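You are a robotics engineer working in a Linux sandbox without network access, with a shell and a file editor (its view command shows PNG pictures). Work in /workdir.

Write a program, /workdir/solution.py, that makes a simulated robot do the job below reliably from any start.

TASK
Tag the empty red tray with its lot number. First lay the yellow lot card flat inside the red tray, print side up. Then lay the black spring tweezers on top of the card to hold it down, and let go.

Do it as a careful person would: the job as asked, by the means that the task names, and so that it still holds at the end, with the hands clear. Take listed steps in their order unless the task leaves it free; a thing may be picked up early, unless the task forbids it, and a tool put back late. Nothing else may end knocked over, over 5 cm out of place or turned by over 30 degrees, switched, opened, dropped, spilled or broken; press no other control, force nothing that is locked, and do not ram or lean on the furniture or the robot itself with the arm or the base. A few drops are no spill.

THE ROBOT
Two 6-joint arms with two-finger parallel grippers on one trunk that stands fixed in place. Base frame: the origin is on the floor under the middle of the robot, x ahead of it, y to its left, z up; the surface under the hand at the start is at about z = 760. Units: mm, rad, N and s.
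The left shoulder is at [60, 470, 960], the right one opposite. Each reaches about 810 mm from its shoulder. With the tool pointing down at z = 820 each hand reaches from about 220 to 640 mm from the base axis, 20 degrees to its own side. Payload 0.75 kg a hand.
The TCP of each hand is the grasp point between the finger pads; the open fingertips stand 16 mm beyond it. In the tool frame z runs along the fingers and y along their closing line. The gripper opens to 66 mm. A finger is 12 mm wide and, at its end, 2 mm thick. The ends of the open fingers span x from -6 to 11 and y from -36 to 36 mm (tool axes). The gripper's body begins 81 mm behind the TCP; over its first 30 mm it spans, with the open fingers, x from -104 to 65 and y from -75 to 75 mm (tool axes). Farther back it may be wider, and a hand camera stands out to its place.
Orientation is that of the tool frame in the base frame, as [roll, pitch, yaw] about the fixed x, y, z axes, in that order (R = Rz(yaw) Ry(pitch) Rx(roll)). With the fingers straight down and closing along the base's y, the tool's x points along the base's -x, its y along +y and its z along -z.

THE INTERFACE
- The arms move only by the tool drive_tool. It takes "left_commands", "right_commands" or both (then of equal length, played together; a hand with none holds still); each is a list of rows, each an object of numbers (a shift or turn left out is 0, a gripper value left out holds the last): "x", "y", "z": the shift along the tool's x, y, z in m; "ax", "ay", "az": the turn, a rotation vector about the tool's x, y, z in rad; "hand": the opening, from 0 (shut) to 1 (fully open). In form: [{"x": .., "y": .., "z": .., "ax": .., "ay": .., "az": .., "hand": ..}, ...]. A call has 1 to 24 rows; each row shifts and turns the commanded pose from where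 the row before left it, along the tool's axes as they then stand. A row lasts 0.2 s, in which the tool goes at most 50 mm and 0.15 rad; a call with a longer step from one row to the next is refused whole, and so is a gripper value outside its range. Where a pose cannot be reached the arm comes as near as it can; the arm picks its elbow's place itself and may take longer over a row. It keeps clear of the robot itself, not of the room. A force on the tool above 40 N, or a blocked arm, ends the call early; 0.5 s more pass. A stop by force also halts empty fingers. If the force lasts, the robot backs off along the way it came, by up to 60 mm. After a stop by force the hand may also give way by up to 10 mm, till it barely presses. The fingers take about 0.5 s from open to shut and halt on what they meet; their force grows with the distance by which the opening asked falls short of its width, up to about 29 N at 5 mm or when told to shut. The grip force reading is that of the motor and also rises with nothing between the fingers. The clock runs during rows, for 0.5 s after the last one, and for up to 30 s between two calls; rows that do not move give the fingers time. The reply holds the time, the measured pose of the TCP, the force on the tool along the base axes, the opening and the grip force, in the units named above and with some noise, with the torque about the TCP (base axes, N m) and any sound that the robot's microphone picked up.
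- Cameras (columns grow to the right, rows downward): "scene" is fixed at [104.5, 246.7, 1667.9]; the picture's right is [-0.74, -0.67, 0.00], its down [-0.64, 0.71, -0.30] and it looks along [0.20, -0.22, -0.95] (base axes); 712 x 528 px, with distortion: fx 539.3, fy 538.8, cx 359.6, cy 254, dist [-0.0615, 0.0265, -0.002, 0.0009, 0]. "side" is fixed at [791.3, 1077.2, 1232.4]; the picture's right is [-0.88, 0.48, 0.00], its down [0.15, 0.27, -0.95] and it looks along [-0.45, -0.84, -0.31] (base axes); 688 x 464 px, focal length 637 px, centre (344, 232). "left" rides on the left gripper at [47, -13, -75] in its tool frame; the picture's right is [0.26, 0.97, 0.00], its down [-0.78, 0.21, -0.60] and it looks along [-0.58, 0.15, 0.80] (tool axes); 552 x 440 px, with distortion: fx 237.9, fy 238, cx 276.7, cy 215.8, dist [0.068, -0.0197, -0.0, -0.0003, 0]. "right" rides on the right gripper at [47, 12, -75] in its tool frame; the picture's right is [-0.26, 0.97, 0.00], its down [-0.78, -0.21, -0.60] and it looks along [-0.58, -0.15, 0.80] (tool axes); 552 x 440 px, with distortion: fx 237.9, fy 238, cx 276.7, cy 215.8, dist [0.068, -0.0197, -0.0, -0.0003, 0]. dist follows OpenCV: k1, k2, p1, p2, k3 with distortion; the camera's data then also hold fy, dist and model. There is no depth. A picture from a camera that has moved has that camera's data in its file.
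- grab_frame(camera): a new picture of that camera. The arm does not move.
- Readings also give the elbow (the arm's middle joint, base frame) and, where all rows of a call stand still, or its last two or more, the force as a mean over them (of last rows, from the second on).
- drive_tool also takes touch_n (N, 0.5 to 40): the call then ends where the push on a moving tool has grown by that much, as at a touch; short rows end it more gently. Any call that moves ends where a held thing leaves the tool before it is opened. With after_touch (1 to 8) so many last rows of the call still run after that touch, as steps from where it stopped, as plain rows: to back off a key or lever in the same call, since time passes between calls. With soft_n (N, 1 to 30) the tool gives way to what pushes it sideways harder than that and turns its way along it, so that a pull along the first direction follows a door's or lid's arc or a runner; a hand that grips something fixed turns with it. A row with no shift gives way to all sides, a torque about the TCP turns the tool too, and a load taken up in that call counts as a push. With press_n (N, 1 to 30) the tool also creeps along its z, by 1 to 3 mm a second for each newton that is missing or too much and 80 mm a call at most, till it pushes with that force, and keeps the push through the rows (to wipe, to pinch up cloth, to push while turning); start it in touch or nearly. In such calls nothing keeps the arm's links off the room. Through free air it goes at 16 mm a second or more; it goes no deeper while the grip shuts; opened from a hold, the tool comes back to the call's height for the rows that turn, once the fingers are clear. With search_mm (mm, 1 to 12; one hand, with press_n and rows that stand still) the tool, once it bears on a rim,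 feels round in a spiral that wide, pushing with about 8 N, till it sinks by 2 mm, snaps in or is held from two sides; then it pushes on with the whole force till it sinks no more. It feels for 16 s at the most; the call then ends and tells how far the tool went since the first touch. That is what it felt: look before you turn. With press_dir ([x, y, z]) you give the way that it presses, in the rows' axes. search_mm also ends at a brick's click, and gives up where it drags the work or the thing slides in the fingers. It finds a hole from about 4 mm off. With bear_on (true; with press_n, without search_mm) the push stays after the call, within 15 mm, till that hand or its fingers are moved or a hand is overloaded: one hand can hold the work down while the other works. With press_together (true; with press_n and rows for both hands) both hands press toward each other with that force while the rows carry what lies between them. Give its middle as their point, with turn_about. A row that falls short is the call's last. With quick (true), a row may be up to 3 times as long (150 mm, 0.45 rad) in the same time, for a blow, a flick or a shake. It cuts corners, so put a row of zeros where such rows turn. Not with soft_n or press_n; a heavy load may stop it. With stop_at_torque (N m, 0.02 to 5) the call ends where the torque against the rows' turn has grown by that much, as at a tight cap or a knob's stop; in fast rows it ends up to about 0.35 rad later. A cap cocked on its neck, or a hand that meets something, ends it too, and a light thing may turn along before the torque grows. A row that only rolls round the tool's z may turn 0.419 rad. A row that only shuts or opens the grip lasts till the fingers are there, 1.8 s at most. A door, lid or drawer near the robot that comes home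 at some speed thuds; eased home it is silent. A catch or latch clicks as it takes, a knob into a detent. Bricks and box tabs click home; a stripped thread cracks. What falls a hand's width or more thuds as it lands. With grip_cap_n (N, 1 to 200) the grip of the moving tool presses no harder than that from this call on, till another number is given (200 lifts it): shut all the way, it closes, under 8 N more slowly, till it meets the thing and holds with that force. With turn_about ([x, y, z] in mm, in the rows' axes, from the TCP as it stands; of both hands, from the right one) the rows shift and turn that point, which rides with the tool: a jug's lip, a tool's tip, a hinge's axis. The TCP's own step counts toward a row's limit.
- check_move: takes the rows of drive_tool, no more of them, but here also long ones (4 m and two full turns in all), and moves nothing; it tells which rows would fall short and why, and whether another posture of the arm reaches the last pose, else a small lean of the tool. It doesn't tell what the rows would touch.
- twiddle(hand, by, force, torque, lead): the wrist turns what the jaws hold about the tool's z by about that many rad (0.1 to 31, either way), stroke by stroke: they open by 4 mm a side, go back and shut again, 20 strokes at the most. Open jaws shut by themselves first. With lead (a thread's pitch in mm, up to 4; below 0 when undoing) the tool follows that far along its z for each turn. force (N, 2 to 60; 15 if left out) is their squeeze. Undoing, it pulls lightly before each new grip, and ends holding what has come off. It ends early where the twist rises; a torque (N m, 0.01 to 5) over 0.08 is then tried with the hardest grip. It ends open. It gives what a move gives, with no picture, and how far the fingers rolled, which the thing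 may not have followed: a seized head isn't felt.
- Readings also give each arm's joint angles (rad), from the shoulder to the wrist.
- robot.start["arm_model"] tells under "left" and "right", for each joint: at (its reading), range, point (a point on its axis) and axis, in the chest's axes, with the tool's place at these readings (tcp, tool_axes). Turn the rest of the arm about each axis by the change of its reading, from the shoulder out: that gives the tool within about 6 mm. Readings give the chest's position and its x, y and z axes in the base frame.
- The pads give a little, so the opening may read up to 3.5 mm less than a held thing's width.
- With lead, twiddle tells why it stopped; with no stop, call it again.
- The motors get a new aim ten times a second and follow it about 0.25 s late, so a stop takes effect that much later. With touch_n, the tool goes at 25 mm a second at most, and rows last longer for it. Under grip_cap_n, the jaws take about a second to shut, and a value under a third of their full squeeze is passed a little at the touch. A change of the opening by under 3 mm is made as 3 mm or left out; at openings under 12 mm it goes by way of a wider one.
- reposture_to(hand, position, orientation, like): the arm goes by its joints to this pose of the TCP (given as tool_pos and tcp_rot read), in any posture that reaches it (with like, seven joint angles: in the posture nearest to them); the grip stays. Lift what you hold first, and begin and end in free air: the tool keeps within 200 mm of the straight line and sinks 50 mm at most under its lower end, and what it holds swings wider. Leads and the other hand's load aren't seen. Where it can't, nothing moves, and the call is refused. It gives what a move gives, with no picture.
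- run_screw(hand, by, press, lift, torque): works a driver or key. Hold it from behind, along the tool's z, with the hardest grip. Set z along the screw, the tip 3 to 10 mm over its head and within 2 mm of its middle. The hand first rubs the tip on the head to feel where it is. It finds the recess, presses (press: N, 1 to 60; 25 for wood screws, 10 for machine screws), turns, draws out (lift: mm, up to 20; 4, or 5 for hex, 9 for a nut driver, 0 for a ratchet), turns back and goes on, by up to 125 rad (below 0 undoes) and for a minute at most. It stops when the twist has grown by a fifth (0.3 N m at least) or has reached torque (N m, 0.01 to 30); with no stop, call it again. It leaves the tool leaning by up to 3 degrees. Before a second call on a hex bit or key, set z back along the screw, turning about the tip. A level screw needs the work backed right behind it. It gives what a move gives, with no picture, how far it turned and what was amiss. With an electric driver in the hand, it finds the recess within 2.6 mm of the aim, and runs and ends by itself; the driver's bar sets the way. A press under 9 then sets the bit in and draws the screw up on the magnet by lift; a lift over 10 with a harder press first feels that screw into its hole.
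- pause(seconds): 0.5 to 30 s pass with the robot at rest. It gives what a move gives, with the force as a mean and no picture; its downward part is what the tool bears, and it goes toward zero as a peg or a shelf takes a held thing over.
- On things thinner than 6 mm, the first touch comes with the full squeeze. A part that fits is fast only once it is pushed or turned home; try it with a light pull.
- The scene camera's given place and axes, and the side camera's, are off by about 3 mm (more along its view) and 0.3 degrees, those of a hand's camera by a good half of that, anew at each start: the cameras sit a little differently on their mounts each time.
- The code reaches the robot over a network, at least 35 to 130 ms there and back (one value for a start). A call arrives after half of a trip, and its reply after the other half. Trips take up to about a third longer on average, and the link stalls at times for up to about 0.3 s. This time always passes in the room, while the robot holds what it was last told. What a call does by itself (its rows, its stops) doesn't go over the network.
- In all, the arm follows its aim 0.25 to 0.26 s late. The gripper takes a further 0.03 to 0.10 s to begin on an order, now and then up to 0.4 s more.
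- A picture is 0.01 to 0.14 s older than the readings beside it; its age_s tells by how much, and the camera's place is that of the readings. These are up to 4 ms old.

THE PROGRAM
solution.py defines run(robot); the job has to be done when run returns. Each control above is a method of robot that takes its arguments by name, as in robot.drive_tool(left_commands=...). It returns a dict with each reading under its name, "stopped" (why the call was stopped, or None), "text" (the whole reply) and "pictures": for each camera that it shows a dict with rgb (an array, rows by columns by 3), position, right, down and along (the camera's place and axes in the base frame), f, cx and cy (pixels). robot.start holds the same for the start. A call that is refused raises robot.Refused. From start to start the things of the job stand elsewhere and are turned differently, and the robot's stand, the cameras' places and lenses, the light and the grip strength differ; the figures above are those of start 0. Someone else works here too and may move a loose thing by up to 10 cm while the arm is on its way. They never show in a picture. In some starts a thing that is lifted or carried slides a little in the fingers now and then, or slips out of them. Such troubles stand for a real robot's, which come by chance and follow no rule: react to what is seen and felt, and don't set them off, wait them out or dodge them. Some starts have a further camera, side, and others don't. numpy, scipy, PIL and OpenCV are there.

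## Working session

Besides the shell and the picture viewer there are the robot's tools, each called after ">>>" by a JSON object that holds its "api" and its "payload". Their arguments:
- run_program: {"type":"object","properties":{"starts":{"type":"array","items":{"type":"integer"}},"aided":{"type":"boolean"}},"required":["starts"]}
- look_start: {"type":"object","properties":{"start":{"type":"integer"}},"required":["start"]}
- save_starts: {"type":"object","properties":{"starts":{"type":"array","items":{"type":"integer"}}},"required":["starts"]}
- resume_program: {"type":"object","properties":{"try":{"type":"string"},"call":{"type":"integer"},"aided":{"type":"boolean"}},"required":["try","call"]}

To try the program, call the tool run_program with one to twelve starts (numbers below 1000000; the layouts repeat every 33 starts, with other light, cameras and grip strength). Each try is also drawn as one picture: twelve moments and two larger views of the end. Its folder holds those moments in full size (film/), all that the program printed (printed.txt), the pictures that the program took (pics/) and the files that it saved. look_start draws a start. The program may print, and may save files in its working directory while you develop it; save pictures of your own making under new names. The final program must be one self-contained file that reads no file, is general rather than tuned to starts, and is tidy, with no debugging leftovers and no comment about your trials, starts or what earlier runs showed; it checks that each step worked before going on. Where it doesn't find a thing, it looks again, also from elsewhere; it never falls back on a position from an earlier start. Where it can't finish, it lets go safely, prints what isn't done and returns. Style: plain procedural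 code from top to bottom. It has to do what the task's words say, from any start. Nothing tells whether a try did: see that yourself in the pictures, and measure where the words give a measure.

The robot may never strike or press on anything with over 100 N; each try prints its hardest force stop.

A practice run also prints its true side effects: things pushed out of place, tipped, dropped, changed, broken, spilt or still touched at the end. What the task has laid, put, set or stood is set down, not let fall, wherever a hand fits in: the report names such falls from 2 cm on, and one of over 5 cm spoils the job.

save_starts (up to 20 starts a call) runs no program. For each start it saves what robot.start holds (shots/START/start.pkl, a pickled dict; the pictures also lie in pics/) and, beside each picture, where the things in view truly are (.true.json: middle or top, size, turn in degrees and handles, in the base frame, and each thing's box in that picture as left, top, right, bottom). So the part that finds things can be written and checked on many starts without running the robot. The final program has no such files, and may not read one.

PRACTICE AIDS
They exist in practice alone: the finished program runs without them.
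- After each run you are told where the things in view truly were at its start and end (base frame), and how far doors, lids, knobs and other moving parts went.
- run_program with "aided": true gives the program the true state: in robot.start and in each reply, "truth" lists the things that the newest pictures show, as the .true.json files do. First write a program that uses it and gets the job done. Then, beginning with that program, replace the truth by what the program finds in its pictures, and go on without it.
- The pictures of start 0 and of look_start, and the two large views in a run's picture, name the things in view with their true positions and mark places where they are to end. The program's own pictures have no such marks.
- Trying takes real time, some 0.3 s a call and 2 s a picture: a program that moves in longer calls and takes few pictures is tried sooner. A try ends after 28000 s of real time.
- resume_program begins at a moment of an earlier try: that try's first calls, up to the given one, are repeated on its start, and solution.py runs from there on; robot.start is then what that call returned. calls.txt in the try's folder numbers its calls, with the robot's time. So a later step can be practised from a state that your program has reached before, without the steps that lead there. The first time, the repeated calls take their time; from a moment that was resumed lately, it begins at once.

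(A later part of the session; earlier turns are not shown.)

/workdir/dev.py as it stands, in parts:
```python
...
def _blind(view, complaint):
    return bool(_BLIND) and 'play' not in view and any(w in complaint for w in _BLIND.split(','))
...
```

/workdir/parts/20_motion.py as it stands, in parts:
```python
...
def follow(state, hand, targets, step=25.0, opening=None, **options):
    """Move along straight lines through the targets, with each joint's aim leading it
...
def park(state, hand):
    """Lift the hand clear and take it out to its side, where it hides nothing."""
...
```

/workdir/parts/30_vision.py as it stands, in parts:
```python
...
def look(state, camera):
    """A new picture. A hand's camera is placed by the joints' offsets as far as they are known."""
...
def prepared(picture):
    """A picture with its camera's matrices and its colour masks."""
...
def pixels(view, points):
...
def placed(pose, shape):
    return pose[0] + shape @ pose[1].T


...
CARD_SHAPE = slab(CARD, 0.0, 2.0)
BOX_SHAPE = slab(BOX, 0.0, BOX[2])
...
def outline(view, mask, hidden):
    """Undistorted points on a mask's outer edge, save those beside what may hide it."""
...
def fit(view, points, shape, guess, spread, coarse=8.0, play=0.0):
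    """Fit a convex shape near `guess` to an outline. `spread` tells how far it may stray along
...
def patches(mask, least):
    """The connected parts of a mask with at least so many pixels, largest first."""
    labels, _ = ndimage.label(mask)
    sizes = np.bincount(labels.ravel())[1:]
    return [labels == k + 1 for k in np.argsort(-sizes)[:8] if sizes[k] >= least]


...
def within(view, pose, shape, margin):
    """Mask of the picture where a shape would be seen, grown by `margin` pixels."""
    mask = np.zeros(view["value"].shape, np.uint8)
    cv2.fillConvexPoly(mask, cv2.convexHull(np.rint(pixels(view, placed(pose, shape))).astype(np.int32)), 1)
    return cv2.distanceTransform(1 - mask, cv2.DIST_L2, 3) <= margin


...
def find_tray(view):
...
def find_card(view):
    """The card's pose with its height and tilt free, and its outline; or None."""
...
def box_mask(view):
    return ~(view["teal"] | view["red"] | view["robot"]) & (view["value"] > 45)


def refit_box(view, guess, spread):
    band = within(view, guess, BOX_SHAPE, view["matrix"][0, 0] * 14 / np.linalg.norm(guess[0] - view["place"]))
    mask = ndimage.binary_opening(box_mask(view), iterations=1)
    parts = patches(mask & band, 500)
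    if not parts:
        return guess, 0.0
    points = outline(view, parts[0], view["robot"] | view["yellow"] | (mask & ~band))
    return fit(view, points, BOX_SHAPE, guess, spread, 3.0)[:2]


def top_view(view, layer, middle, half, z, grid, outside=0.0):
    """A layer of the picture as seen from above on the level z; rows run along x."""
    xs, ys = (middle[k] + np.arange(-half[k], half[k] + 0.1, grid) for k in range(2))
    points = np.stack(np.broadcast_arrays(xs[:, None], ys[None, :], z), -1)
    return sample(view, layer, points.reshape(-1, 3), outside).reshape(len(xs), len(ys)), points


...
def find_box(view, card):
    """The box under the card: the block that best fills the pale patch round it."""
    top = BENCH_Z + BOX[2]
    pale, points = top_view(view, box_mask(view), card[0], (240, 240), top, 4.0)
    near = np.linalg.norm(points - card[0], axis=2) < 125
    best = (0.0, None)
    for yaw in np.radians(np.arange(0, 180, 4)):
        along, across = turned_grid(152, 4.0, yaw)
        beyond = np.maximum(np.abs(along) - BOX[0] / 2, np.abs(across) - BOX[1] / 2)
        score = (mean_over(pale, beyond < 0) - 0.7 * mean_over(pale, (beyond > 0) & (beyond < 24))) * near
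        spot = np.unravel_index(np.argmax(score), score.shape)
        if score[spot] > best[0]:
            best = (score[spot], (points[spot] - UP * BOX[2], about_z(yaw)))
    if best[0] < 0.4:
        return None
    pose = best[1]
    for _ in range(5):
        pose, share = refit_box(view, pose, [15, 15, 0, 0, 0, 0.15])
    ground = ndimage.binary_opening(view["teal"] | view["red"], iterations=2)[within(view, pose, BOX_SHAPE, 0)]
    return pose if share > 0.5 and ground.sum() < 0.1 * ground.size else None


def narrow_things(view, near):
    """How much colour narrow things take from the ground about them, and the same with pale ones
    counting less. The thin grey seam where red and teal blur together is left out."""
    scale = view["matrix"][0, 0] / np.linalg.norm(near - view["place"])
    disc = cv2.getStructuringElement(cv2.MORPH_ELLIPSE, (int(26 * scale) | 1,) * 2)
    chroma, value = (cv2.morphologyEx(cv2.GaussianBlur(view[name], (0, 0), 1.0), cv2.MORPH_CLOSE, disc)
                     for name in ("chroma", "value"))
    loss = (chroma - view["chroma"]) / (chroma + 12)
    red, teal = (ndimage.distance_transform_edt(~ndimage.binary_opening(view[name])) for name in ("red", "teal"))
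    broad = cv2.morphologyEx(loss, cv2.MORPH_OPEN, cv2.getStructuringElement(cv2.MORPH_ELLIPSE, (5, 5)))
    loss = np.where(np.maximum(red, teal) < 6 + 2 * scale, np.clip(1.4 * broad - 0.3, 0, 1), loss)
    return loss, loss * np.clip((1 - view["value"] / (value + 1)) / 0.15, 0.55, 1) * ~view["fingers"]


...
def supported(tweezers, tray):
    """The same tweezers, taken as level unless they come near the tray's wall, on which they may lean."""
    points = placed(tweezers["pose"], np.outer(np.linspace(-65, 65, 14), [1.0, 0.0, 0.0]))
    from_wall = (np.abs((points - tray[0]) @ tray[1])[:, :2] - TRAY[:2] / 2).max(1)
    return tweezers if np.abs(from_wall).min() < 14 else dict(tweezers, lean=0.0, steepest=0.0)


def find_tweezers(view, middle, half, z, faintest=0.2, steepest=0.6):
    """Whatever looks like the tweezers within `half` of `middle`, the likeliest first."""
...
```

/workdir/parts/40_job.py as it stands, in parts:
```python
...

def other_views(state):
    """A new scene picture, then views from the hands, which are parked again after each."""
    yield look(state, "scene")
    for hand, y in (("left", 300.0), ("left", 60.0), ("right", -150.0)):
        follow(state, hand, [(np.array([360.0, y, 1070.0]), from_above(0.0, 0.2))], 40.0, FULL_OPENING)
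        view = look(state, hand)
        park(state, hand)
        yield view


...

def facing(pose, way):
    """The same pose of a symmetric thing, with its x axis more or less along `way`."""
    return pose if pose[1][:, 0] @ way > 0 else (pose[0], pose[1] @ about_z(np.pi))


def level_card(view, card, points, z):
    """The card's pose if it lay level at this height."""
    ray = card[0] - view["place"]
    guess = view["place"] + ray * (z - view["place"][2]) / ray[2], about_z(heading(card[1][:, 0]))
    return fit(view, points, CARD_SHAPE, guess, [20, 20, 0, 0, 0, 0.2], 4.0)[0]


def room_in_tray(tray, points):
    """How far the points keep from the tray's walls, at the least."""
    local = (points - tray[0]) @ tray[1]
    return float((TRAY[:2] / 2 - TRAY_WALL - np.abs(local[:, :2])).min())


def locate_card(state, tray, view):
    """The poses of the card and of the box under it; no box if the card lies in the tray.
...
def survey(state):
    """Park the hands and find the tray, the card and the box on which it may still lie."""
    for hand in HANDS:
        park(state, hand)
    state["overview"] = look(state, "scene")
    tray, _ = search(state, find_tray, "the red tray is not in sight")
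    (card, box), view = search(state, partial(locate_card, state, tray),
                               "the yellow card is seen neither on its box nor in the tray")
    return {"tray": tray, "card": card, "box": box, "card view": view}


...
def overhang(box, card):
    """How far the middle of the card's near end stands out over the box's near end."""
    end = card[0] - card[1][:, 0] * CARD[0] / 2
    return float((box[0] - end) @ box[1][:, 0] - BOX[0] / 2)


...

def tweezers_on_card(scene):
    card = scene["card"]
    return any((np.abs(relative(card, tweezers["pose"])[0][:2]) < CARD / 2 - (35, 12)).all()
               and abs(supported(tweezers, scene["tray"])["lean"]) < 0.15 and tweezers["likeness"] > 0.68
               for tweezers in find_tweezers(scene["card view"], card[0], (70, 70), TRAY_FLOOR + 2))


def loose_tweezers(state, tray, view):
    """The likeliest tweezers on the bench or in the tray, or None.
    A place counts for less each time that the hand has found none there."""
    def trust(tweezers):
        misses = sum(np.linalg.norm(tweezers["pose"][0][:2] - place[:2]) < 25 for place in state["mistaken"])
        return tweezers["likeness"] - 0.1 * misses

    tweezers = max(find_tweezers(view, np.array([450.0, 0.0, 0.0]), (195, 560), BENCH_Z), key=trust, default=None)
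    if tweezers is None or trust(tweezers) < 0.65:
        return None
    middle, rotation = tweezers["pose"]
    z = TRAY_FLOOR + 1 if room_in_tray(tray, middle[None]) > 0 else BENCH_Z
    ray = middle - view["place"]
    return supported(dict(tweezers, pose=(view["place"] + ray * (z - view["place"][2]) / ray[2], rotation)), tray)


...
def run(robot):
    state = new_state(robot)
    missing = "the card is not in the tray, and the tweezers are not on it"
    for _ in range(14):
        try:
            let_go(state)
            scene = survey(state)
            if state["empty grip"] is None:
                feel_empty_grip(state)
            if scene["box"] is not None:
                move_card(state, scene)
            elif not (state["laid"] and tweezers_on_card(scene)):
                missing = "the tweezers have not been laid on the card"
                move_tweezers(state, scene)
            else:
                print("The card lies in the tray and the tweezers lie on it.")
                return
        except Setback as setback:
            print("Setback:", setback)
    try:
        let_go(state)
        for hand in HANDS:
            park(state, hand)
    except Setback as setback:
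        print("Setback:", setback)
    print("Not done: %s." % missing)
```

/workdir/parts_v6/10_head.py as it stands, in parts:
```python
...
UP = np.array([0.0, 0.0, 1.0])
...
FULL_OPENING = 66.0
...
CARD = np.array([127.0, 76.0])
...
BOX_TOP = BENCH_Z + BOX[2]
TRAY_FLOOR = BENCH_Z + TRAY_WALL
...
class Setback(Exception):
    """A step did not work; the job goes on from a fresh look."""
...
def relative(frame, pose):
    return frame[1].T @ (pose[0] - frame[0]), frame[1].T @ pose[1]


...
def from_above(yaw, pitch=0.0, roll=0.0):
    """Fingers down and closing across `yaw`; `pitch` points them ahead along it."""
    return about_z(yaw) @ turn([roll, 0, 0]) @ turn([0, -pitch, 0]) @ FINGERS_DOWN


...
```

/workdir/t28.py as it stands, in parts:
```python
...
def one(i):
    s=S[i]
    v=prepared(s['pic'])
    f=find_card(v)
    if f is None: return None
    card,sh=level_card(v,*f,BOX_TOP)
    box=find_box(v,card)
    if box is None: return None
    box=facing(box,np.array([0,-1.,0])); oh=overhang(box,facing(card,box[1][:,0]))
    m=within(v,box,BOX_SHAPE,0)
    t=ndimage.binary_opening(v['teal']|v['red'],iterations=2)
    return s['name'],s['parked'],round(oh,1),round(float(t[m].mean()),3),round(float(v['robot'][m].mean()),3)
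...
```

View /workdir/v/a.png

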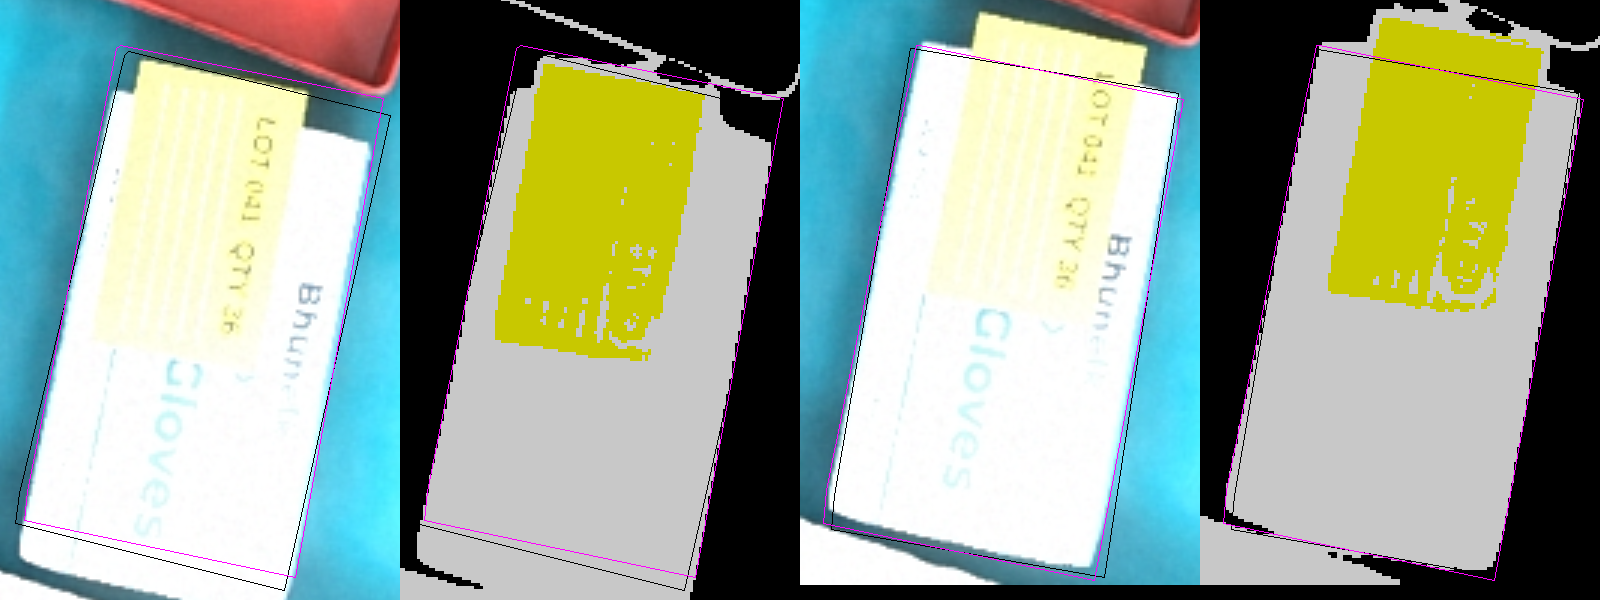

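```bash
cd /workdir && python3 - <<'E'
p='parts/30_vision.py'; s=open(p).read()
a=s.index('    pose = best[1]\n'); b=s.index('def narrow_things')
s=s[:a]+'''    ground = ndimage.binary_opening(view["teal"] | view["red"], iterations=2)
    fits = []
    for shift in (0.0, -18.0, 18.0):
        pose = placed(best[1], np.array([shift, 0.0, 0.0])), best[1][1]
        for _ in range(3):
            pose, share = refit_box(view, pose)
        seen = ground[within(view, pose, BOX_SHAPE, 0)]
        uncovered = seen.sum() / max(1, seen.size)
        if share > 0.5 and uncovered < 0.1:
            fits.append((share - 2 * uncovered, pose))
    return max(fits, key=lambda found: found[0])[1] if fits else None


'''+s[b:]
s=s.replace('def refit_box(view, guess, spread):','def refit_box(view, guess):').replace('return fit(view, points, BOX_SHAPE, guess, spread, 3.0)[:2]','return fit(view, points, BOX_SHAPE, guess, [15, 15, 0, 0, 0, 0.15], 3.0)[:2]')
open(p,'w').write(s)
p='parts/40_job.py'; s=open(p).read()
a=s.index('def tweezers_on_card'); b=s.index('def loose_tweezers')
s=s[:a]+'''def tweezers_on_card(state, tray):
    """Whether any view shows the card in the tray with the tweezers lying level on it."""
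    for view in views(state):
        card, box = locate_card(state, tray, view) or (None, None)
        if card is None or box is not None:
            continue
        for tweezers in find_tweezers(view, card[0], (70, 70), TRAY_FLOOR + 2):
            central = (np.abs(relative(card, tweezers["pose"])[0][:2]) < CARD / 2 - (35, 12)).all()
            if central and abs(supported(tweezers, tray)["lean"]) < 0.15 and tweezers["likeness"] > 0.68:
                return True
    return False


'''+s[b:]
a=s.index('def other_views'); b=s.index('def facing')
s=s[:a]+'''def views(state):
    """The overview, a new scene picture, then views from the hands, which are parked again after each."""
    yield state["overview"]
    yield look(state, "scene")
    for hand, y in (("left", 300.0), ("left", 60.0), ("right", -150.0)):
        follow(state, hand, [(np.array([360.0, y, 1070.0]), from_above(0.0, 0.2))], 40.0, FULL_OPENING)
        view = look(state, hand)
        park(state, hand)
        yield view


def search(state, finder, complaint):
    """What the finder makes of the first view that it can use, and that view."""
    for view in views(state):
        found = finder(view)
        if _blind(view, complaint): found = None  #DEV
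        if found:
            return found, view
    raise Setback(complaint)


'''+s[b:]
s=s.replace('''    (card, box), view = search(state, partial(locate_card, state, tray),
                               "the yellow card is seen neither on its box nor in the tray")
    return {"tray": tray, "card": card, "box": box, "card view": view}
''','''    (card, box), _ = search(state, partial(locate_card, state, tray),
                            "the yellow card is seen neither on its box nor in the tray")
    return {"tray": tray, "card": card, "box": box}
''').replace('tweezers_on_card(scene))','tweezers_on_card(state, scene["tray"]))')
open(p,'w').write(s)
E
sed -i 's/card,sh=level_card(v,\*f,BOX_TOP)/card=level_card(v,*f,BOX_TOP)/' t26.py t27.py t28.py
cat > t32.py <<'E'
# box/card finder on every survey picture of all dev runs (first frames after parking)
import sys,pickle,builtins,glob,time
src=''.join(open(f).read() for f in sorted(glob.glob('parts/*.py')))
exec(src)
def print(*a,**k): pass
P=builtins.print
np.set_printoptions(precision=1,suppress=True,linewidth=200)
for a in sys.argv[1:]:
    run,k=a.split(':'); k=int(k)
    L=pickle.load(open(f'runs/{run}/log.pkl','rb'))['log']
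    while not(L[k-1]['call']=='grab_frame' and L[k-1]['args']['camera']=='scene'): k-=1
    v=prepared(L[k-1]['r']['pictures']['scene'])
    t=time.time();f=find_card(v); card=level_card(v,*f,BOX_TOP); box=find_box(v,card)
    b=facing(box,np.array([0,-1.,0])); P(a,card[0],box[0],'overhang %.1f'%overhang(b,facing(card,b[1][:,0])),time.time()-t)
E
export OMP_NUM_THREADS=1 OPENBLAS_NUM_THREADS=1; python3 t32.py 037_start180:60 037_start180:3 037_start180:71; time python3 t26.py
```

```text
037_start180:60 [ 503.6 -185.4  826. ] [ 515.1 -247.8  760. ] overhang 18.4 0.933476448059082
037_start180:3 [ 515.9 -183.6  826. ] [ 515.2 -247.8  760. ] overhang 20.2 0.8923890590667725
037_start180:71 [ 508.3 -161.6  826. ] [ 515.2 -247.5  760. ] overhang 42.0 0.9142680168151855
1  ['no box']
1000  ['no card']
1001  ['tray off [11.9  3.4 -4. ]', 'card off [11.5  4.4 -1. ]']
1004  ['tray off [10.   6.9 -4. ]']
1011  ['tray off [ -8.5 -10.   -4. ]']
1012  ['no card']
1030  ['overhang 6.6']
1031  ['overhang 10.3']
1032  ['no box']
1033  ['no card']
1035  ['tray off [11.7 -0.8 -4. ]', 'card off [11.7 -1.5 -1. ]']
1041  ['overhang 22.9']
1047  ['no box']
1056  ['no card']
1066  ['overhang 7.3']
1079  ['no box']
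1091  ['no card']
1092  ['no box']
1095  ['tray off [ 4.7 13.8 -4. ]']
20  ['no card']
22  ['tray off [ -3.2 -23.2  -4. ]', 'no box']
26  ['card off [-11.4  -1.4  -1. ]']
28  ['overhang 11.6']
30  ['no card']
31  ['no card']
39  ['no card']
5  ['no card']
029_start150 parked ['card off [-1.3 12.2 -1. ]']
023_start50 parked ['no box']
019_start21 parked ['overhang 0.1']
016_start45 parked ['overhang 10.0']
191 17.957881704479966 2.2623953177618916
real	3m24.578s
user	3m27.354s
sys	0m2.058s
```

```bash
cd /workdir && cat > t33.py <<'E'
import sys,pickle,builtins,glob,time
src=''.join(open(f).read() for f in sorted(glob.glob('parts/*.py')))
exec(src)
def print(*a,**k): pass
P=builtins.print
np.set_printoptions(precision=1,suppress=True,linewidth=200)
from PIL import Image
S={s['name']:s for s in pickle.load(open('set2.pkl','rb'))}
tiles=[]
for a in sys.argv[1:]:
    pic=S[a]['pic']; v=prepared(pic)
    f=find_card(v); card=level_card(v,*f,BOX_TOP)
    _rf=refit_box; got=[]
    def refit_box(*a):
        o=_rf(*a); got.append((a[1],o)); return o
    box=find_box(v,card); refit_box=_rf
    ground = ndimage.binary_opening(v["teal"] | v["red"], iterations=2)
    im=cv2.resize(np.ascontiguousarray(pic['rgb']),None,fx=3,fy=3); mk=cv2.resize((box_mask(v)[...,None]*np.array([200,200,200])-v['yellow'][...,None]*np.array([0,0,200])).clip(0,255).astype(np.uint8),None,fx=3,fy=3,interpolation=0)
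    for g,c in zip(got[2::3],((0,0,255),(255,0,255),(255,128,0))):
        pose=g[1][0]; b=facing(pose,np.array([0,-1.,0]))
        P(a,pose[0],'share %.2f unc %.3f overhang %.1f'%(g[1][1],ground[within(v,pose,BOX_SHAPE,0)].mean(),overhang(b,facing(card,b[1][:,0]))))
        for I in (im,mk): cv2.polylines(I,[cv2.convexHull(np.rint(3*pixels(v,placed(pose,BOX_SHAPE))+1).astype(np.int32))],True,c,1)
    u=(3*pixels(v,pose[0]+UP*40)[0]).astype(int)
    tiles.append(np.vstack([np.pad(I,((300,300),(300,300),(0,0)))[u[1]:u[1]+600,u[0]:u[0]+600] for I in (im,mk)]))
Image.fromarray(np.hstack(tiles)).save('v/a.png')
E
python3 t33.py 019_start21 016_start45 28
```

```text
019_start21 [ 422.2 -144.5  760. ] share 0.84 unc 0.016 overhang 21.2
019_start21 [ 422.2 -144.5  760. ] share 0.84 unc 0.016 overhang 21.2
019_start21 [ 422.3 -123.4  760. ] share 0.99 unc 0.056 overhang 0.1
016_start45 [ 423.2 -143.3  760. ] share 0.86 unc 0.022 overhang 18.3
016_start45 [ 423.2 -143.3  760. ] share 0.86 unc 0.022 overhang 18.3
016_start45 [ 423.2 -135.   760. ] share 0.99 unc 0.032 overhang 10.0
28 [415.8 -41.5 760. ] share 0.88 unc 0.024 overhang 17.6
28 [415.8 -41.7 760. ] share 0.86 unc 0.024 overhang 17.7
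28 [415.8 -35.5 760. ] share 0.98 unc 0.041 overhang 11.6
```

View /workdir/v/a.png

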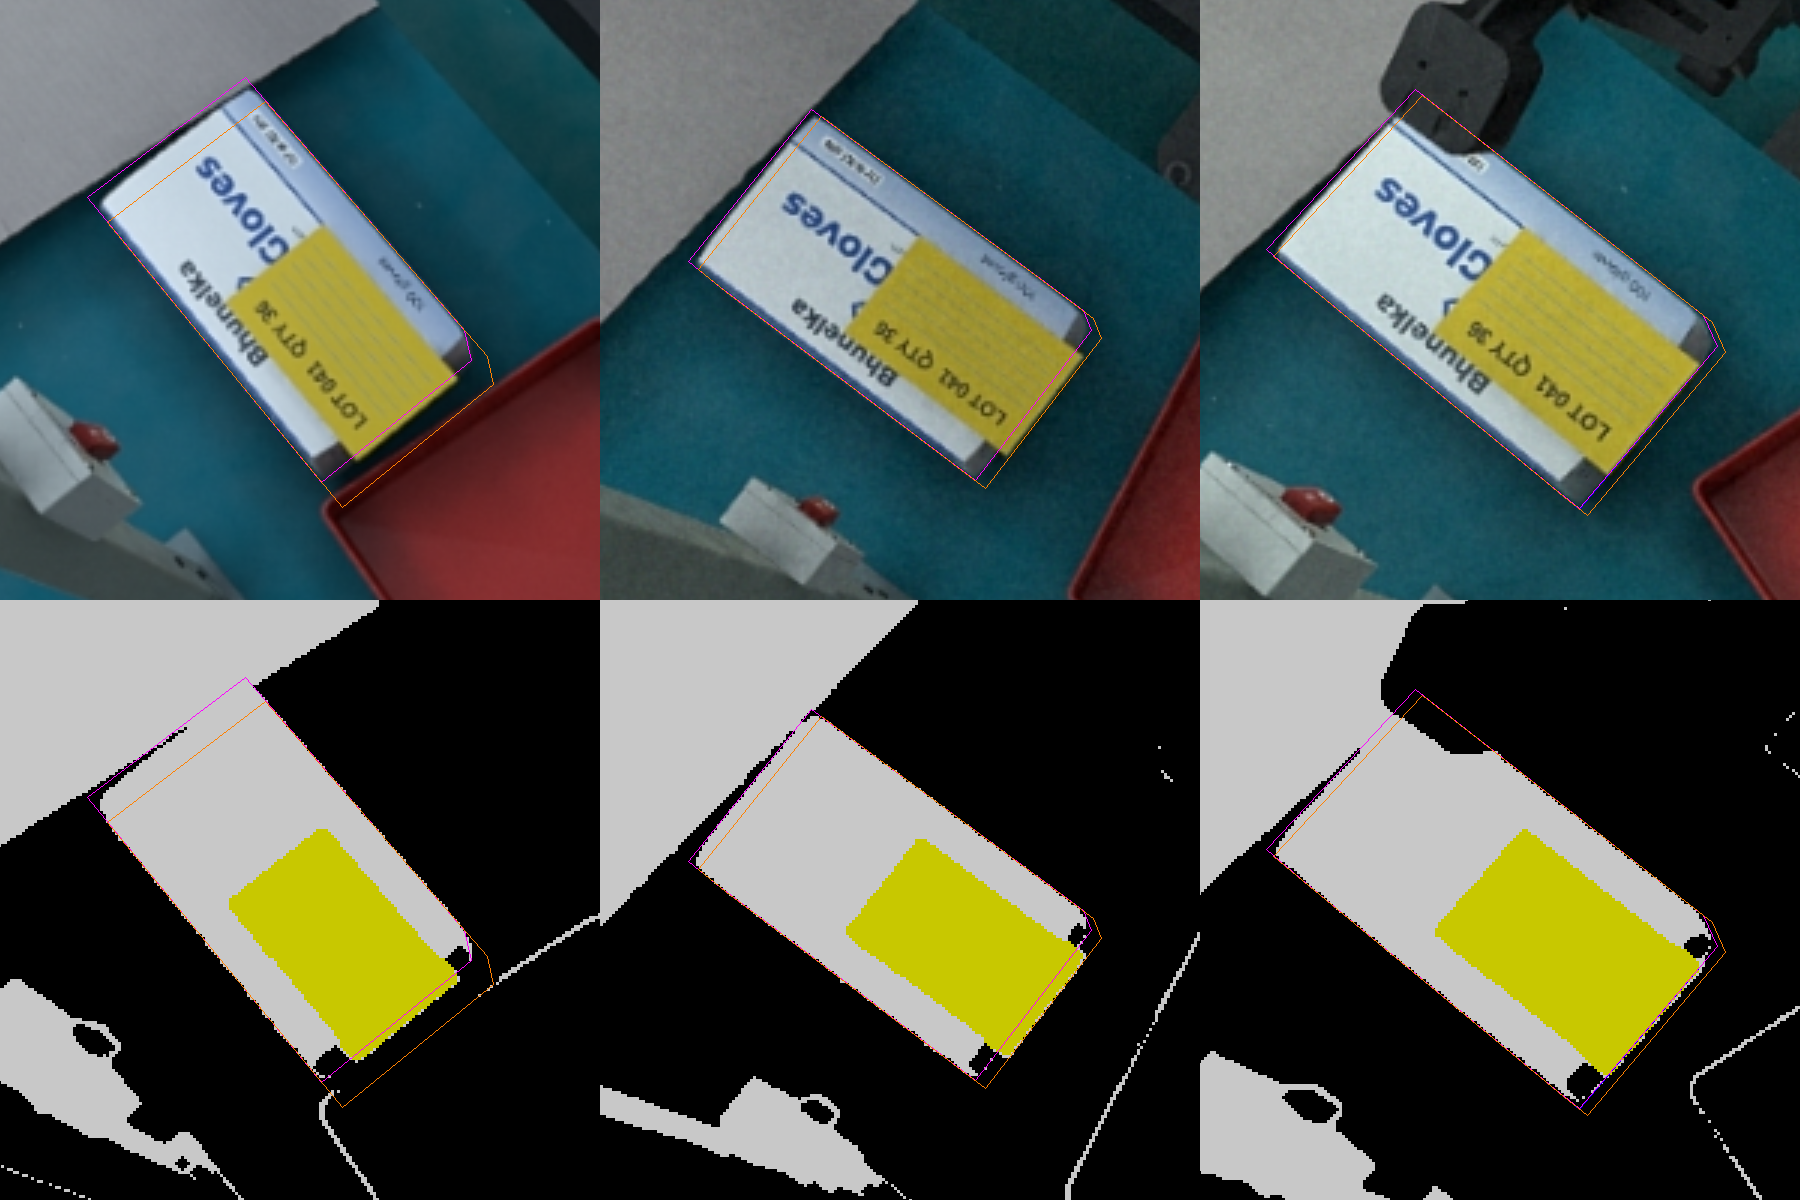

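```bash
cd /workdir && cat > t34.py <<'E'
import sys,pickle,builtins,glob,time,re,os
src=''.join(open(f).read() for f in sorted(glob.glob('parts/*.py')))
exec(src)
def print(*a,**k): pass
P=builtins.print
_fit=fit; last=[0]
def fit(view,points,*a,**k):
    last[0]=len(points); return _fit(view,points,*a,**k)
_rf=refit_box; got=[]
def refit_box(*a):
    o=_rf(*a); got.append((a[1],o,last[0])); return o
OUT=[]
for d in sorted(glob.glob('runs/0*_start*')):
    if not os.path.exists(d+'/log.pkl') or not os.path.exists(d+'/trace.txt') or int(d[5:8])<8 or d[5:8] in('035','036'): continue
    ks=[int(m) for m in re.findall(r'\[(\d+)\] survey tray',open(d+'/trace.txt').read())]
    if not ks or ks[0]>4: continue
    L=pickle.load(open(d+'/log.pkl','rb'))['log']; ref=None
    for k in ks:
        e=L[k-1]
        if e['call']!='grab_frame' or e['args']['camera']!='scene': continue
        v=prepared(e['r']['pictures']['scene']); f=find_card(v); tray=find_tray(v)
        if f is None or tray is None: break
        if room_in_tray(tray,placed(level_card(v,*f,TRAY_FLOOR),CARD_SHAPE))>-4: break
        card=level_card(v,*f,BOX_TOP)
        if ref is None:
            c=facing(card,np.array([0,-1.,0])); ref=c[0]+c[1][:,0]*61.5
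        got.clear(); find_box(v,card)
        ground = ndimage.binary_opening(v["teal"] | v["red"], iterations=2)
        C=[(g[1][0][0][1]-ref[1],g[1][1],g[2],ground[within(v,g[1][0],BOX_SHAPE,0)].mean()) for g in got[2::3]]
        OUT.append((d[5:],k,C))
pickle.dump(OUT,open('boxc.pkl','wb')); P(len(OUT))
E
export OMP_NUM_THREADS=1 OPENBLAS_NUM_THREADS=1; time python3 t34.py; cat > t35.py <<'E'
import pickle,numpy as np
O=pickle.load(open('boxc.pkl','rb'))
for n,k,C in O:
    if C and np.abs(np.array(C)[:,0]).max()>4.5: print(n,k,' | '.join('%5.1f s%.2f n%d (%d) u%.3f'%(c[0],c[1],c[2],c[1]*c[2],c[3]) for c in C))
for name,f in dict(first=lambda c:0,share=lambda c:c[1]-2*c[3],unc=lambda c:-c[3],cnt=lambda c:c[1]*c[2],cnt2=lambda c:c[1]*c[2]*(1-3*c[3]),cnt5=lambda c:c[1]*c[2]*(1-6*c[3]),sh8=lambda c:c[1]-20*c[3]).items():
    E=np.array([max(C,key=f)[0] for n,k,C in O if C]); print(name,E.mean().round(2),E.std().round(2),np.sort(E)[[0,1,2,-3,-2,-1]].round(1))
E
python3 t35.py
```

```text
165
014_start18 3  -3.3 s0.93 n209 (194) u0.010 |  -3.2 s0.93 n208 (193) u0.010 |  12.2 s0.98 n179 (175) u0.064
014_start21 3  -3.7 s0.84 n228 (192) u0.016 |  -3.7 s0.84 n228 (192) u0.016 |  17.4 s0.99 n165 (164) u0.056
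015_start18 3  -3.3 s0.93 n209 (194) u0.010 |  -3.2 s0.93 n208 (193) u0.010 |  12.2 s0.98 n179 (175) u0.064
016_start45 3  -0.8 s0.86 n268 (230) u0.022 |  -0.8 s0.86 n268 (230) u0.022 |   7.5 s0.99 n180 (179) u0.032
018_start21 3  -3.7 s0.84 n228 (192) u0.016 |  -3.7 s0.84 n228 (192) u0.016 |  17.4 s0.99 n165 (164) u0.056
019_start21 3  -3.7 s0.84 n228 (192) u0.016 |  -3.7 s0.84 n228 (192) u0.016 |  17.4 s0.99 n165 (164) u0.056
028_start141 22   0.5 s0.72 n433 (312) u0.044 |   0.5 s0.72 n433 (312) u0.044 |  12.4 s0.66 n345 (227) u0.054
029_start163 23  27.0 s0.87 n238 (206) u0.050 |  -0.2 s0.97 n268 (259) u0.006 |  27.0 s0.87 n238 (206) u0.050
037_start180 3  -2.7 s0.83 n439 (365) u0.024 |  -2.7 s0.83 n439 (365) u0.024 |  23.1 s0.82 n384 (313) u0.057
037_start180 60  20.1 s0.82 n377 (311) u0.046 |  -2.6 s0.82 n457 (374) u0.028 |  20.1 s0.82 n377 (311) u0.046
first -0.43 2.91 [-3.8 -3.7 -3.7  1.7 20.1 27. ]
share -0.2 2.7 [-3.4 -3.4 -3.3 17.4 17.4 17.4]
unc -0.71 1.15 [-3.7 -3.7 -3.7  1.3  1.4  1.7]
cnt -0.72 1.13 [-3.8 -3.7 -3.7  1.3  1.4  1.7]
cnt2 -0.72 1.13 [-3.7 -3.7 -3.7  1.3  1.4  1.7]
cnt5 -0.73 1.14 [-3.7 -3.7 -3.7  1.3  1.4  1.7]
sh8 -0.68 1.14 [-3.7 -3.7 -3.7  1.3  1.4  1.7]
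real	3m31.422s
user	3m30.757s
sys	0m3.530s
```

```bash
cd /workdir && python3 - <<'E'
p='parts/30_vision.py'; s=open(p).read()
a=s.index('def refit_box'); b=s.index('def top_view')
s=s[:a]+'''def refit_box(view, guess):
    """The box's pose near the guess, the share of the outline that it explains, and that outline's length."""
    band = within(view, guess, BOX_SHAPE, view["matrix"][0, 0] * 14 / np.linalg.norm(guess[0] - view["place"]))
    mask = ndimage.binary_opening(box_mask(view), iterations=1)
    parts = patches(mask & band, 500)
    if not parts:
        return guess, 0.0, 0
    points = outline(view, parts[0], view["robot"] | view["yellow"] | (mask & ~band))
    pose, share, _ = fit(view, points, BOX_SHAPE, guess, [15, 15, 0, 0, 0, 0.15], 3.0)
    return pose, share, len(points)


'''+s[b:]
s=s.replace('''            pose, share = refit_box(view, pose)
        seen = ground[within(view, pose, BOX_SHAPE, 0)]
        uncovered = seen.sum() / max(1, seen.size)
        if share > 0.5 and uncovered < 0.1:
            fits.append((share - 2 * uncovered, pose))
''','''            pose, share, length = refit_box(view, pose)
        if share > 0.5 and ground[within(view, pose, BOX_SHAPE, 0)].mean() < 0.1:
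            fits.append((share * length, pose))
''')
open(p,'w').write(s)
E
sed -n '/^def find_box/,/^def narrow/p' parts/30_vision.py; export OMP_NUM_THREADS=1 OPENBLAS_NUM_THREADS=1; python3 t26.py 019_start21 016_start45 28 1030 1031 1066; sh build.sh
```

```text
def find_box(view, card):
    """The box under the card: the block that best fills the pale patch round it."""
    top = BENCH_Z + BOX[2]
    pale, points = top_view(view, box_mask(view), card[0], (240, 240), top, 4.0)
    near = np.linalg.norm(points - card[0], axis=2) < 125
    best = (0.0, None)
    for yaw in np.radians(np.arange(0, 180, 4)):
        along, across = turned_grid(152, 4.0, yaw)
        beyond = np.maximum(np.abs(along) - BOX[0] / 2, np.abs(across) - BOX[1] / 2)
        score = (mean_over(pale, beyond < 0) - 0.7 * mean_over(pale, (beyond > 0) & (beyond < 24))) * near
        spot = np.unravel_index(np.argmax(score), score.shape)
        if score[spot] > best[0]:
            best = (score[spot], (points[spot] - UP * BOX[2], about_z(yaw)))
    if best[0] < 0.4:
        return None
    ground = ndimage.binary_opening(view["teal"] | view["red"], iterations=2)
    fits = []
    for shift in (0.0, -18.0, 18.0):
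        pose = placed(best[1], np.array([shift, 0.0, 0.0])), best[1][1]
        for _ in range(3):
            pose, share, length = refit_box(view, pose)
        if share > 0.5 and ground[within(view, pose, BOX_SHAPE, 0)].mean() < 0.1:
            fits.append((share * length, pose))
    return max(fits, key=lambda found: found[0])[1] if fits else None


def narrow_things(view, near):
1030  []
1031  []
1066  []
28  []
019_start21 parked []
016_start45 parked []
6 18.547554755180276 1.2334558924265229
```

>>> {"api": "run_program", "payload": {"starts": [180,312,345,378,411,329,362,395]}}

```text
start 180: the program ran to its end; ended at 183 s after 93 calls; force stops 0; side effects: none; picture: runs/038_start180/film.png
truly, at the start (base frame, mm): lot 041 route card middle [520.0, -183.0, 827.0], turned -90.0 degrees; red reject tray top [498.0, 1.0, 764.0], turned -9.0 degrees; tweezers middle [531.0, 208.0, 761.0], turned 94.0 degrees; box of nitrile gloves middle [520.0, -243.0, 793.0], turned -90.0 degrees; bench lamp switch middle [642.0, -130.0, 1090.0], turned to 12.0 degrees (shut -12.0, open 12.0); red reject tray middle [498.0, 1.0, 780.0], turned -9.0 degrees; tweezer leg middle [531.0, 204.0, 770.0], turned to 10.6 degrees (shut 11.0, open 0.0); tare key middle [628.0, 60.0, 786.0], slid to -0.0 (shut 0.0, open 2.0); cardboard cover sheet middle [566.0, -621.0, 803.0], turned -90.0 degrees; plastic separator sheet middle [529.0, -651.0, 800.0], turned -90.0 degrees; reject stamp middle [820.0, -110.0, 795.0], turned -90.0 degrees
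truly, at the end (base frame, mm): lot 041 route card middle [500.0, -20.0, 765.0], turned -88.0 degrees; red reject tray top [498.0, 1.0, 764.0], turned -9.0 degrees; tweezers middle [503.0, -23.0, 767.0], turned -66.0 degrees; circuit board panel middle [465.0, -485.0, 769.0], turned 179.0 degrees; plastic separator sheet middle [529.0, -651.0, 800.0], turned -90.0 degrees; cardboard cover sheet middle [566.0, -621.0, 803.0], turned -90.0 degrees; plastic separator sheet middle [548.0, -656.0, 779.0], turned -90.0 degrees
truly, parts that move: bench lamp switch turns from -12 (shut) to 12 (open) degrees: 12 at the start, 12 to 12 on the way, 12 at the end; tweezer leg turns from 11 (shut) to 0 (open) degrees: 10.6 at the start, 8.3 to 10.7 on the way, 10.6 at the end; tare key slides from 0 (shut) to 2 (open) mm: -0 at the start, -0 to -0 on the way, -0 at the end
Setback: the tweezers are no longer where they were
Setback: the left hand did not get to its place
The card lies in the tray and the tweezers lie on it.

start 312: the program ran to its end; ended at 100 s after 56 calls; force stops 0; side effects: none; picture: runs/038_start312/film.png
truly, at the start (base frame, mm): lot 041 route card middle [520.0, -183.0, 827.0], turned -90.0 degrees; red reject tray top [498.0, 1.0, 764.0], turned -9.0 degrees; tweezers middle [531.0, 208.0, 761.0], turned 94.0 degrees; box of nitrile gloves middle [520.0, -243.0, 793.0], turned -90.0 degrees; red reject tray middle [498.0, 1.0, 780.0], turned -9.0 degrees; bench lamp switch middle [643.0, -130.0, 1090.0], turned to 12.0 degrees (shut -12.0, open 12.0); tweezer leg middle [531.0, 204.0, 770.0], turned to 10.6 degrees (shut 11.0, open 0.0); tare key middle [628.0, 60.0, 786.0], slid to -0.0 (shut 0.0, open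 2.0); circuit board panel middle [640.0, -485.0, 769.0], turned 180.0 degrees; cardboard cover sheet middle [567.0, -621.0, 803.0], turned -90.0 degrees
truly, at the end (base frame, mm): lot 041 route card middle [508.0, -25.0, 765.0], turned -88.0 degrees; red reject tray top [498.0, 1.0, 764.0], turned -9.0 degrees; tweezers middle [503.0, -16.0, 767.0], turned 111.0 degrees; plastic separator sheet middle [530.0, -651.0, 800.0], turned -90.0 degrees; cardboard cover sheet middle [567.0, -621.0, 803.0], turned -90.0 degrees; plastic separator sheet middle [548.0, -655.0, 779.0], turned -90.0 degrees
truly, parts that move: bench lamp switch turns from -12 (shut) to 12 (open) degrees: 12 at the start, 12 to 12 on the way, 12 at the end; tweezer leg turns from 11 (shut) to 0 (open) degrees: 10.6 at the start, 10.3 to 10.6 on the way, 10.6 at the end; tare key slides from 0 (shut) to 2 (open) mm: -0 at the start, -0 to -0 on the way, -0 at the end
The card lies in the tray and the tweezers lie on it.

start 345: the program ran to its end; ended at 97 s after 53 calls; force stops 0; side effects: none; picture: runs/038_start345/film.png
truly, at the start (base frame, mm): lot 041 route card middle [520.0, -183.0, 827.0], turned -90.0 degrees; red reject tray top [498.0, 1.0, 764.0], turned -9.0 degrees; tweezers middle [531.0, 208.0, 761.0], turned 94.0 degrees; box of nitrile gloves middle [520.0, -243.0, 793.0], turned -90.0 degrees; bench lamp switch middle [642.0, -130.0, 1090.0], turned to 12.0 degrees (shut -12.0, open 12.0); red reject tray middle [498.0, 1.0, 780.0], turned -9.0 degrees; tweezer leg middle [531.0, 204.0, 770.0], turned to 10.6 degrees (shut 11.0, open 0.0); tare key middle [628.0, 60.0, 786.0], slid to -0.0 (shut 0.0, open 2.0); circuit board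 panel middle [640.0, -485.0, 769.0], turned 180.0 degrees
truly, at the end (base frame, mm): lot 041 route card middle [506.0, -23.0, 765.0], turned -87.0 degrees; red reject tray top [498.0, 1.0, 764.0], turned -9.0 degrees; tweezers middle [504.0, -19.0, 767.0], turned 114.0 degrees; circuit board panel middle [465.0, -485.0, 769.0], turned 179.0 degrees; plastic separator sheet middle [529.0, -651.0, 800.0], turned -90.0 degrees; cardboard cover sheet middle [566.0, -621.0, 803.0], turned -90.0 degrees; plastic separator sheet middle [548.0, -656.0, 779.0], turned -90.0 degrees
truly, parts that move: bench lamp switch turns from -12 (shut) to 12 (open) degrees: 12 at the start, 12 to 12 on the way, 12 at the end; tweezer leg turns from 11 (shut) to 0 (open) degrees: 10.6 at the start, 10.3 to 10.7 on the way, 10.6 at the end; tare key slides from 0 (shut) to 2 (open) mm: -0 at the start, -0 to -0 on the way, -0 at the end
The card lies in the tray and the tweezers lie on it.

start 378: the program ran to its end; ended at 114 s after 62 calls; force stops 0; side effects: none; picture: runs/038_start378/film.png
truly, at the start (base frame, mm): lot 041 route card middle [520.0, -183.0, 827.0], turned -90.0 degrees; red reject tray top [498.0, 1.0, 764.0], turned -9.0 degrees; tweezers middle [531.0, 208.0, 761.0], turned 94.0 degrees; red reject tray middle [498.0, 1.0, 780.0], turned -9.0 degrees; bench lamp switch middle [642.0, -130.0, 1090.0], turned to 12.0 degrees (shut -12.0, open 12.0); box of nitrile gloves middle [520.0, -243.0, 793.0], turned -90.0 degrees; tweezer leg middle [531.0, 204.0, 770.0], turned to 10.6 degrees (shut 11.0, open 0.0); tare key middle [628.0, 60.0, 786.0], slid to -0.0 (shut 0.0, open 2.0); circuit board panel middle [465.0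, -485.0, 769.0], turned 179.0 degrees
truly, at the end (base frame, mm): lot 041 route card middle [503.0, -23.0, 765.0], turned -87.0 degrees; red reject tray top [498.0, 1.0, 764.0], turned -9.0 degrees; tweezers middle [505.0, -10.0, 767.0], turned 92.0 degrees; circuit board panel middle [465.0, -485.0, 769.0], turned 179.0 degrees; plastic separator sheet middle [529.0, -651.0, 800.0], turned -90.0 degrees; cardboard cover sheet middle [566.0, -621.0, 803.0], turned -90.0 degrees; plastic separator sheet middle [548.0, -656.0, 779.0], turned -90.0 degrees
truly, parts that move: bench lamp switch turns from -12 (shut) to 12 (open) degrees: 12 at the start, 12 to 12 on the way, 12 at the end; tweezer leg turns from 11 (shut) to 0 (open) degrees: 10.6 at the start, 10.3 to 10.7 on the way, 10.6 at the end; tare key slides from 0 (shut) to 2 (open) mm: -0 at the start, -0 to -0 on the way, -0 at the end
The card lies in the tray and the tweezers lie on it.

start 411: the program ran to its end; ended at 97 s after 58 calls; force stops 0; side effects: none; picture: runs/038_start411/film.png
truly, at the start (base frame, mm): lot 041 route card middle [520.0, -183.0, 827.0], turned -90.0 degrees; red reject tray top [498.0, 1.0, 764.0], turned -9.0 degrees; tweezers middle [531.0, 208.0, 761.0], turned 94.0 degrees; bench lamp switch middle [642.0, -130.0, 1090.0], turned to 12.0 degrees (shut -12.0, open 12.0); red reject tray middle [498.0, 1.0, 780.0], turned -9.0 degrees; tweezer leg middle [531.0, 204.0, 770.0], turned to 10.6 degrees (shut 11.0, open 0.0); box of nitrile gloves middle [520.0, -243.0, 793.0], turned -90.0 degrees; tare key middle [628.0, 60.0, 786.0], slid to -0.0 (shut 0.0, open 2.0)
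truly, at the end (base frame, mm): lot 041 route card middle [507.0, -21.0, 765.0], turned -90.0 degrees; red reject tray top [498.0, 1.0, 764.0], turned -9.0 degrees; tweezers middle [501.0, -7.0, 767.0], turned 111.0 degrees; circuit board panel middle [465.0, -485.0, 769.0], turned 179.0 degrees; plastic separator sheet middle [529.0, -651.0, 800.0], turned -90.0 degrees; cardboard cover sheet middle [566.0, -621.0, 803.0], turned -90.0 degrees; plastic separator sheet middle [548.0, -656.0, 779.0], turned -90.0 degrees
truly, parts that move: bench lamp switch turns from -12 (shut) to 12 (open) degrees: 12 at the start, 12 to 12 on the way, 12 at the end; tweezer leg turns from 11 (shut) to 0 (open) degrees: 10.6 at the start, 10.2 to 10.6 on the way, 10.6 at the end; tare key slides from 0 (shut) to 2 (open) mm: -0 at the start, -0 to -0 on the way, -0 at the end
The card lies in the tray and the tweezers lie on it.

start 329: the program ran to its end; ended at 98 s after 55 calls; force stops 0; side effects: none; picture: runs/038_start329/film.png
truly, at the start (base frame, mm): lot 041 route card middle [470.0, -133.0, 827.0], turned -90.0 degrees; red reject tray top [387.0, 98.0, 764.0], turned 175.0 degrees; tweezers middle [452.0, 233.0, 761.0], turned 171.0 degrees; red reject tray middle [387.0, 98.0, 780.0], turned 175.0 degrees; tweezer leg middle [455.0, 233.0, 770.0], turned to 10.6 degrees (shut 11.0, open 0.0); bench lamp switch middle [592.0, -80.0, 1090.0], turned to 12.0 degrees (shut -12.0, open 12.0); tare key middle [578.0, 110.0, 786.0], slid to -0.0 (shut 0.0, open 2.0); box of nitrile gloves middle [470.0, -193.0, 793.0], turned -90.0 degrees; bench scale middle [700.0, 190.0, 786.0], turned -90.0 degrees
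truly, at the end (base frame, mm): lot 041 route card middle [385.0, 78.0, 765.0], turned -94.0 degrees; red reject tray top [387.0, 98.0, 764.0], turned 175.0 degrees; tweezers middle [389.0, 85.0, 767.0], turned 86.0 degrees; plastic separator sheet middle [479.0, -601.0, 800.0], turned -90.0 degrees; cardboard cover sheet middle [516.0, -571.0, 803.0], turned -90.0 degrees; plastic separator sheet middle [498.0, -606.0, 779.0], turned -90.0 degrees; circuit board panel middle [415.0, -435.0, 769.0], turned 179.0 degrees
truly, parts that move: tweezer leg turns from 11 (shut) to 0 (open) degrees: 10.6 at the start, 9.9 to 10.7 on the way, 10.6 at the end; bench lamp switch turns from -12 (shut) to 12 (open) degrees: 12 at the start, 12 to 12 on the way, 12 at the end; tare key slides from 0 (shut) to 2 (open) mm: -0 at the start, -0 to -0 on the way, -0 at the end
The card lies in the tray and the tweezers lie on it.

start 362: the program ran to its end; ended at 127 s after 72 calls; force stops 0; side effects: none; picture: runs/038_start362/film.png
truly, at the start (base frame, mm): lot 041 route card middle [470.0, -133.0, 827.0], turned -90.0 degrees; red reject tray top [387.0, 98.0, 764.0], turned 175.0 degrees; tweezers middle [452.0, 233.0, 761.0], turned 171.0 degrees; tweezer leg middle [455.0, 233.0, 770.0], turned to 10.6 degrees (shut 11.0, open 0.0); red reject tray middle [387.0, 98.0, 780.0], turned 175.0 degrees; bench lamp switch middle [592.0, -80.0, 1090.0], turned to 12.0 degrees (shut -12.0, open 12.0); box of nitrile gloves middle [470.0, -193.0, 793.0], turned -90.0 degrees; tare key middle [578.0, 110.0, 786.0], slid to -0.0 (shut 0.0, open 2.0); bench scale middle [700.0, 190.0, 786.0], turned -90.0 degrees
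truly, at the end (base frame, mm): lot 041 route card middle [385.0, 77.0, 765.0], turned -94.0 degrees; red reject tray top [387.0, 98.0, 764.0], turned 175.0 degrees; tweezers middle [389.0, 84.0, 767.0], turned 86.0 degrees; plastic separator sheet middle [480.0, -601.0, 800.0], turned -90.0 degrees; cardboard cover sheet middle [517.0, -571.0, 803.0], turned -90.0 degrees; plastic separator sheet middle [498.0, -605.0, 779.0], turned -90.0 degrees; circuit board panel middle [415.0, -435.0, 769.0], turned 179.0 degrees
truly, parts that move: tweezer leg turns from 11 (shut) to 0 (open) degrees: 10.6 at the start, 10.3 to 10.6 on the way, 10.6 at the end; bench lamp switch turns from -12 (shut) to 12 (open) degrees: 12 at the start, 12 to 12 on the way, 12 at the end; tare key slides from 0 (shut) to 2 (open) mm: -0 at the start, -0 to -0 on the way, -0 at the end
Setback: the card has been moved
The card lies in the tray and the tweezers lie on it.

start 395: the program ran to its end; ended at 94 s after 52 calls; force stops 0; side effects: none; picture: runs/038_start395/film.png
truly, at the start (base frame, mm): lot 041 route card middle [470.0, -133.0, 827.0], turned -90.0 degrees; red reject tray top [387.0, 98.0, 764.0], turned 175.0 degrees; tweezers middle [452.0, 233.0, 761.0], turned 171.0 degrees; bench lamp switch middle [592.0, -80.0, 1090.0], turned to 12.0 degrees (shut -12.0, open 12.0); box of nitrile gloves middle [470.0, -193.0, 793.0], turned -90.0 degrees; red reject tray middle [387.0, 98.0, 780.0], turned 175.0 degrees; tweezer leg middle [455.0, 233.0, 770.0], turned to 10.6 degrees (shut 11.0, open 0.0); tare key middle [578.0, 110.0, 786.0], slid to -0.0 (shut 0.0, open 2.0); circuit board panel middle [415.0, -435.0, 769.0], turned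 179.0 degrees
truly, at the end (base frame, mm): lot 041 route card middle [388.0, 79.0, 765.0], turned -94.0 degrees; red reject tray top [387.0, 98.0, 764.0], turned 175.0 degrees; tweezers middle [387.0, 84.0, 767.0], turned 86.0 degrees; circuit board panel middle [415.0, -600.0, 769.0], turned 177.0 degrees; plastic separator sheet middle [480.0, -601.0, 800.0], turned -90.0 degrees; cardboard cover sheet middle [517.0, -571.0, 803.0], turned -90.0 degrees; plastic separator sheet middle [498.0, -605.0, 779.0], turned -90.0 degrees; circuit board panel middle [415.0, -435.0, 769.0], turned 179.0 degrees
truly, parts that move: bench lamp switch turns from -12 (shut) to 12 (open) degrees: 12 at the start, 12 to 12 on the way, 12 at the end; tweezer leg turns from 11 (shut) to 0 (open) degrees: 10.6 at the start, 10.5 to 10.6 on the way, 10.6 at the end; tare key slides from 0 (shut) to 2 (open) mm: -0 at the start, -0 to -0 on the way, -0 at the end
The card lies in the tray and the tweezers lie on it.
```

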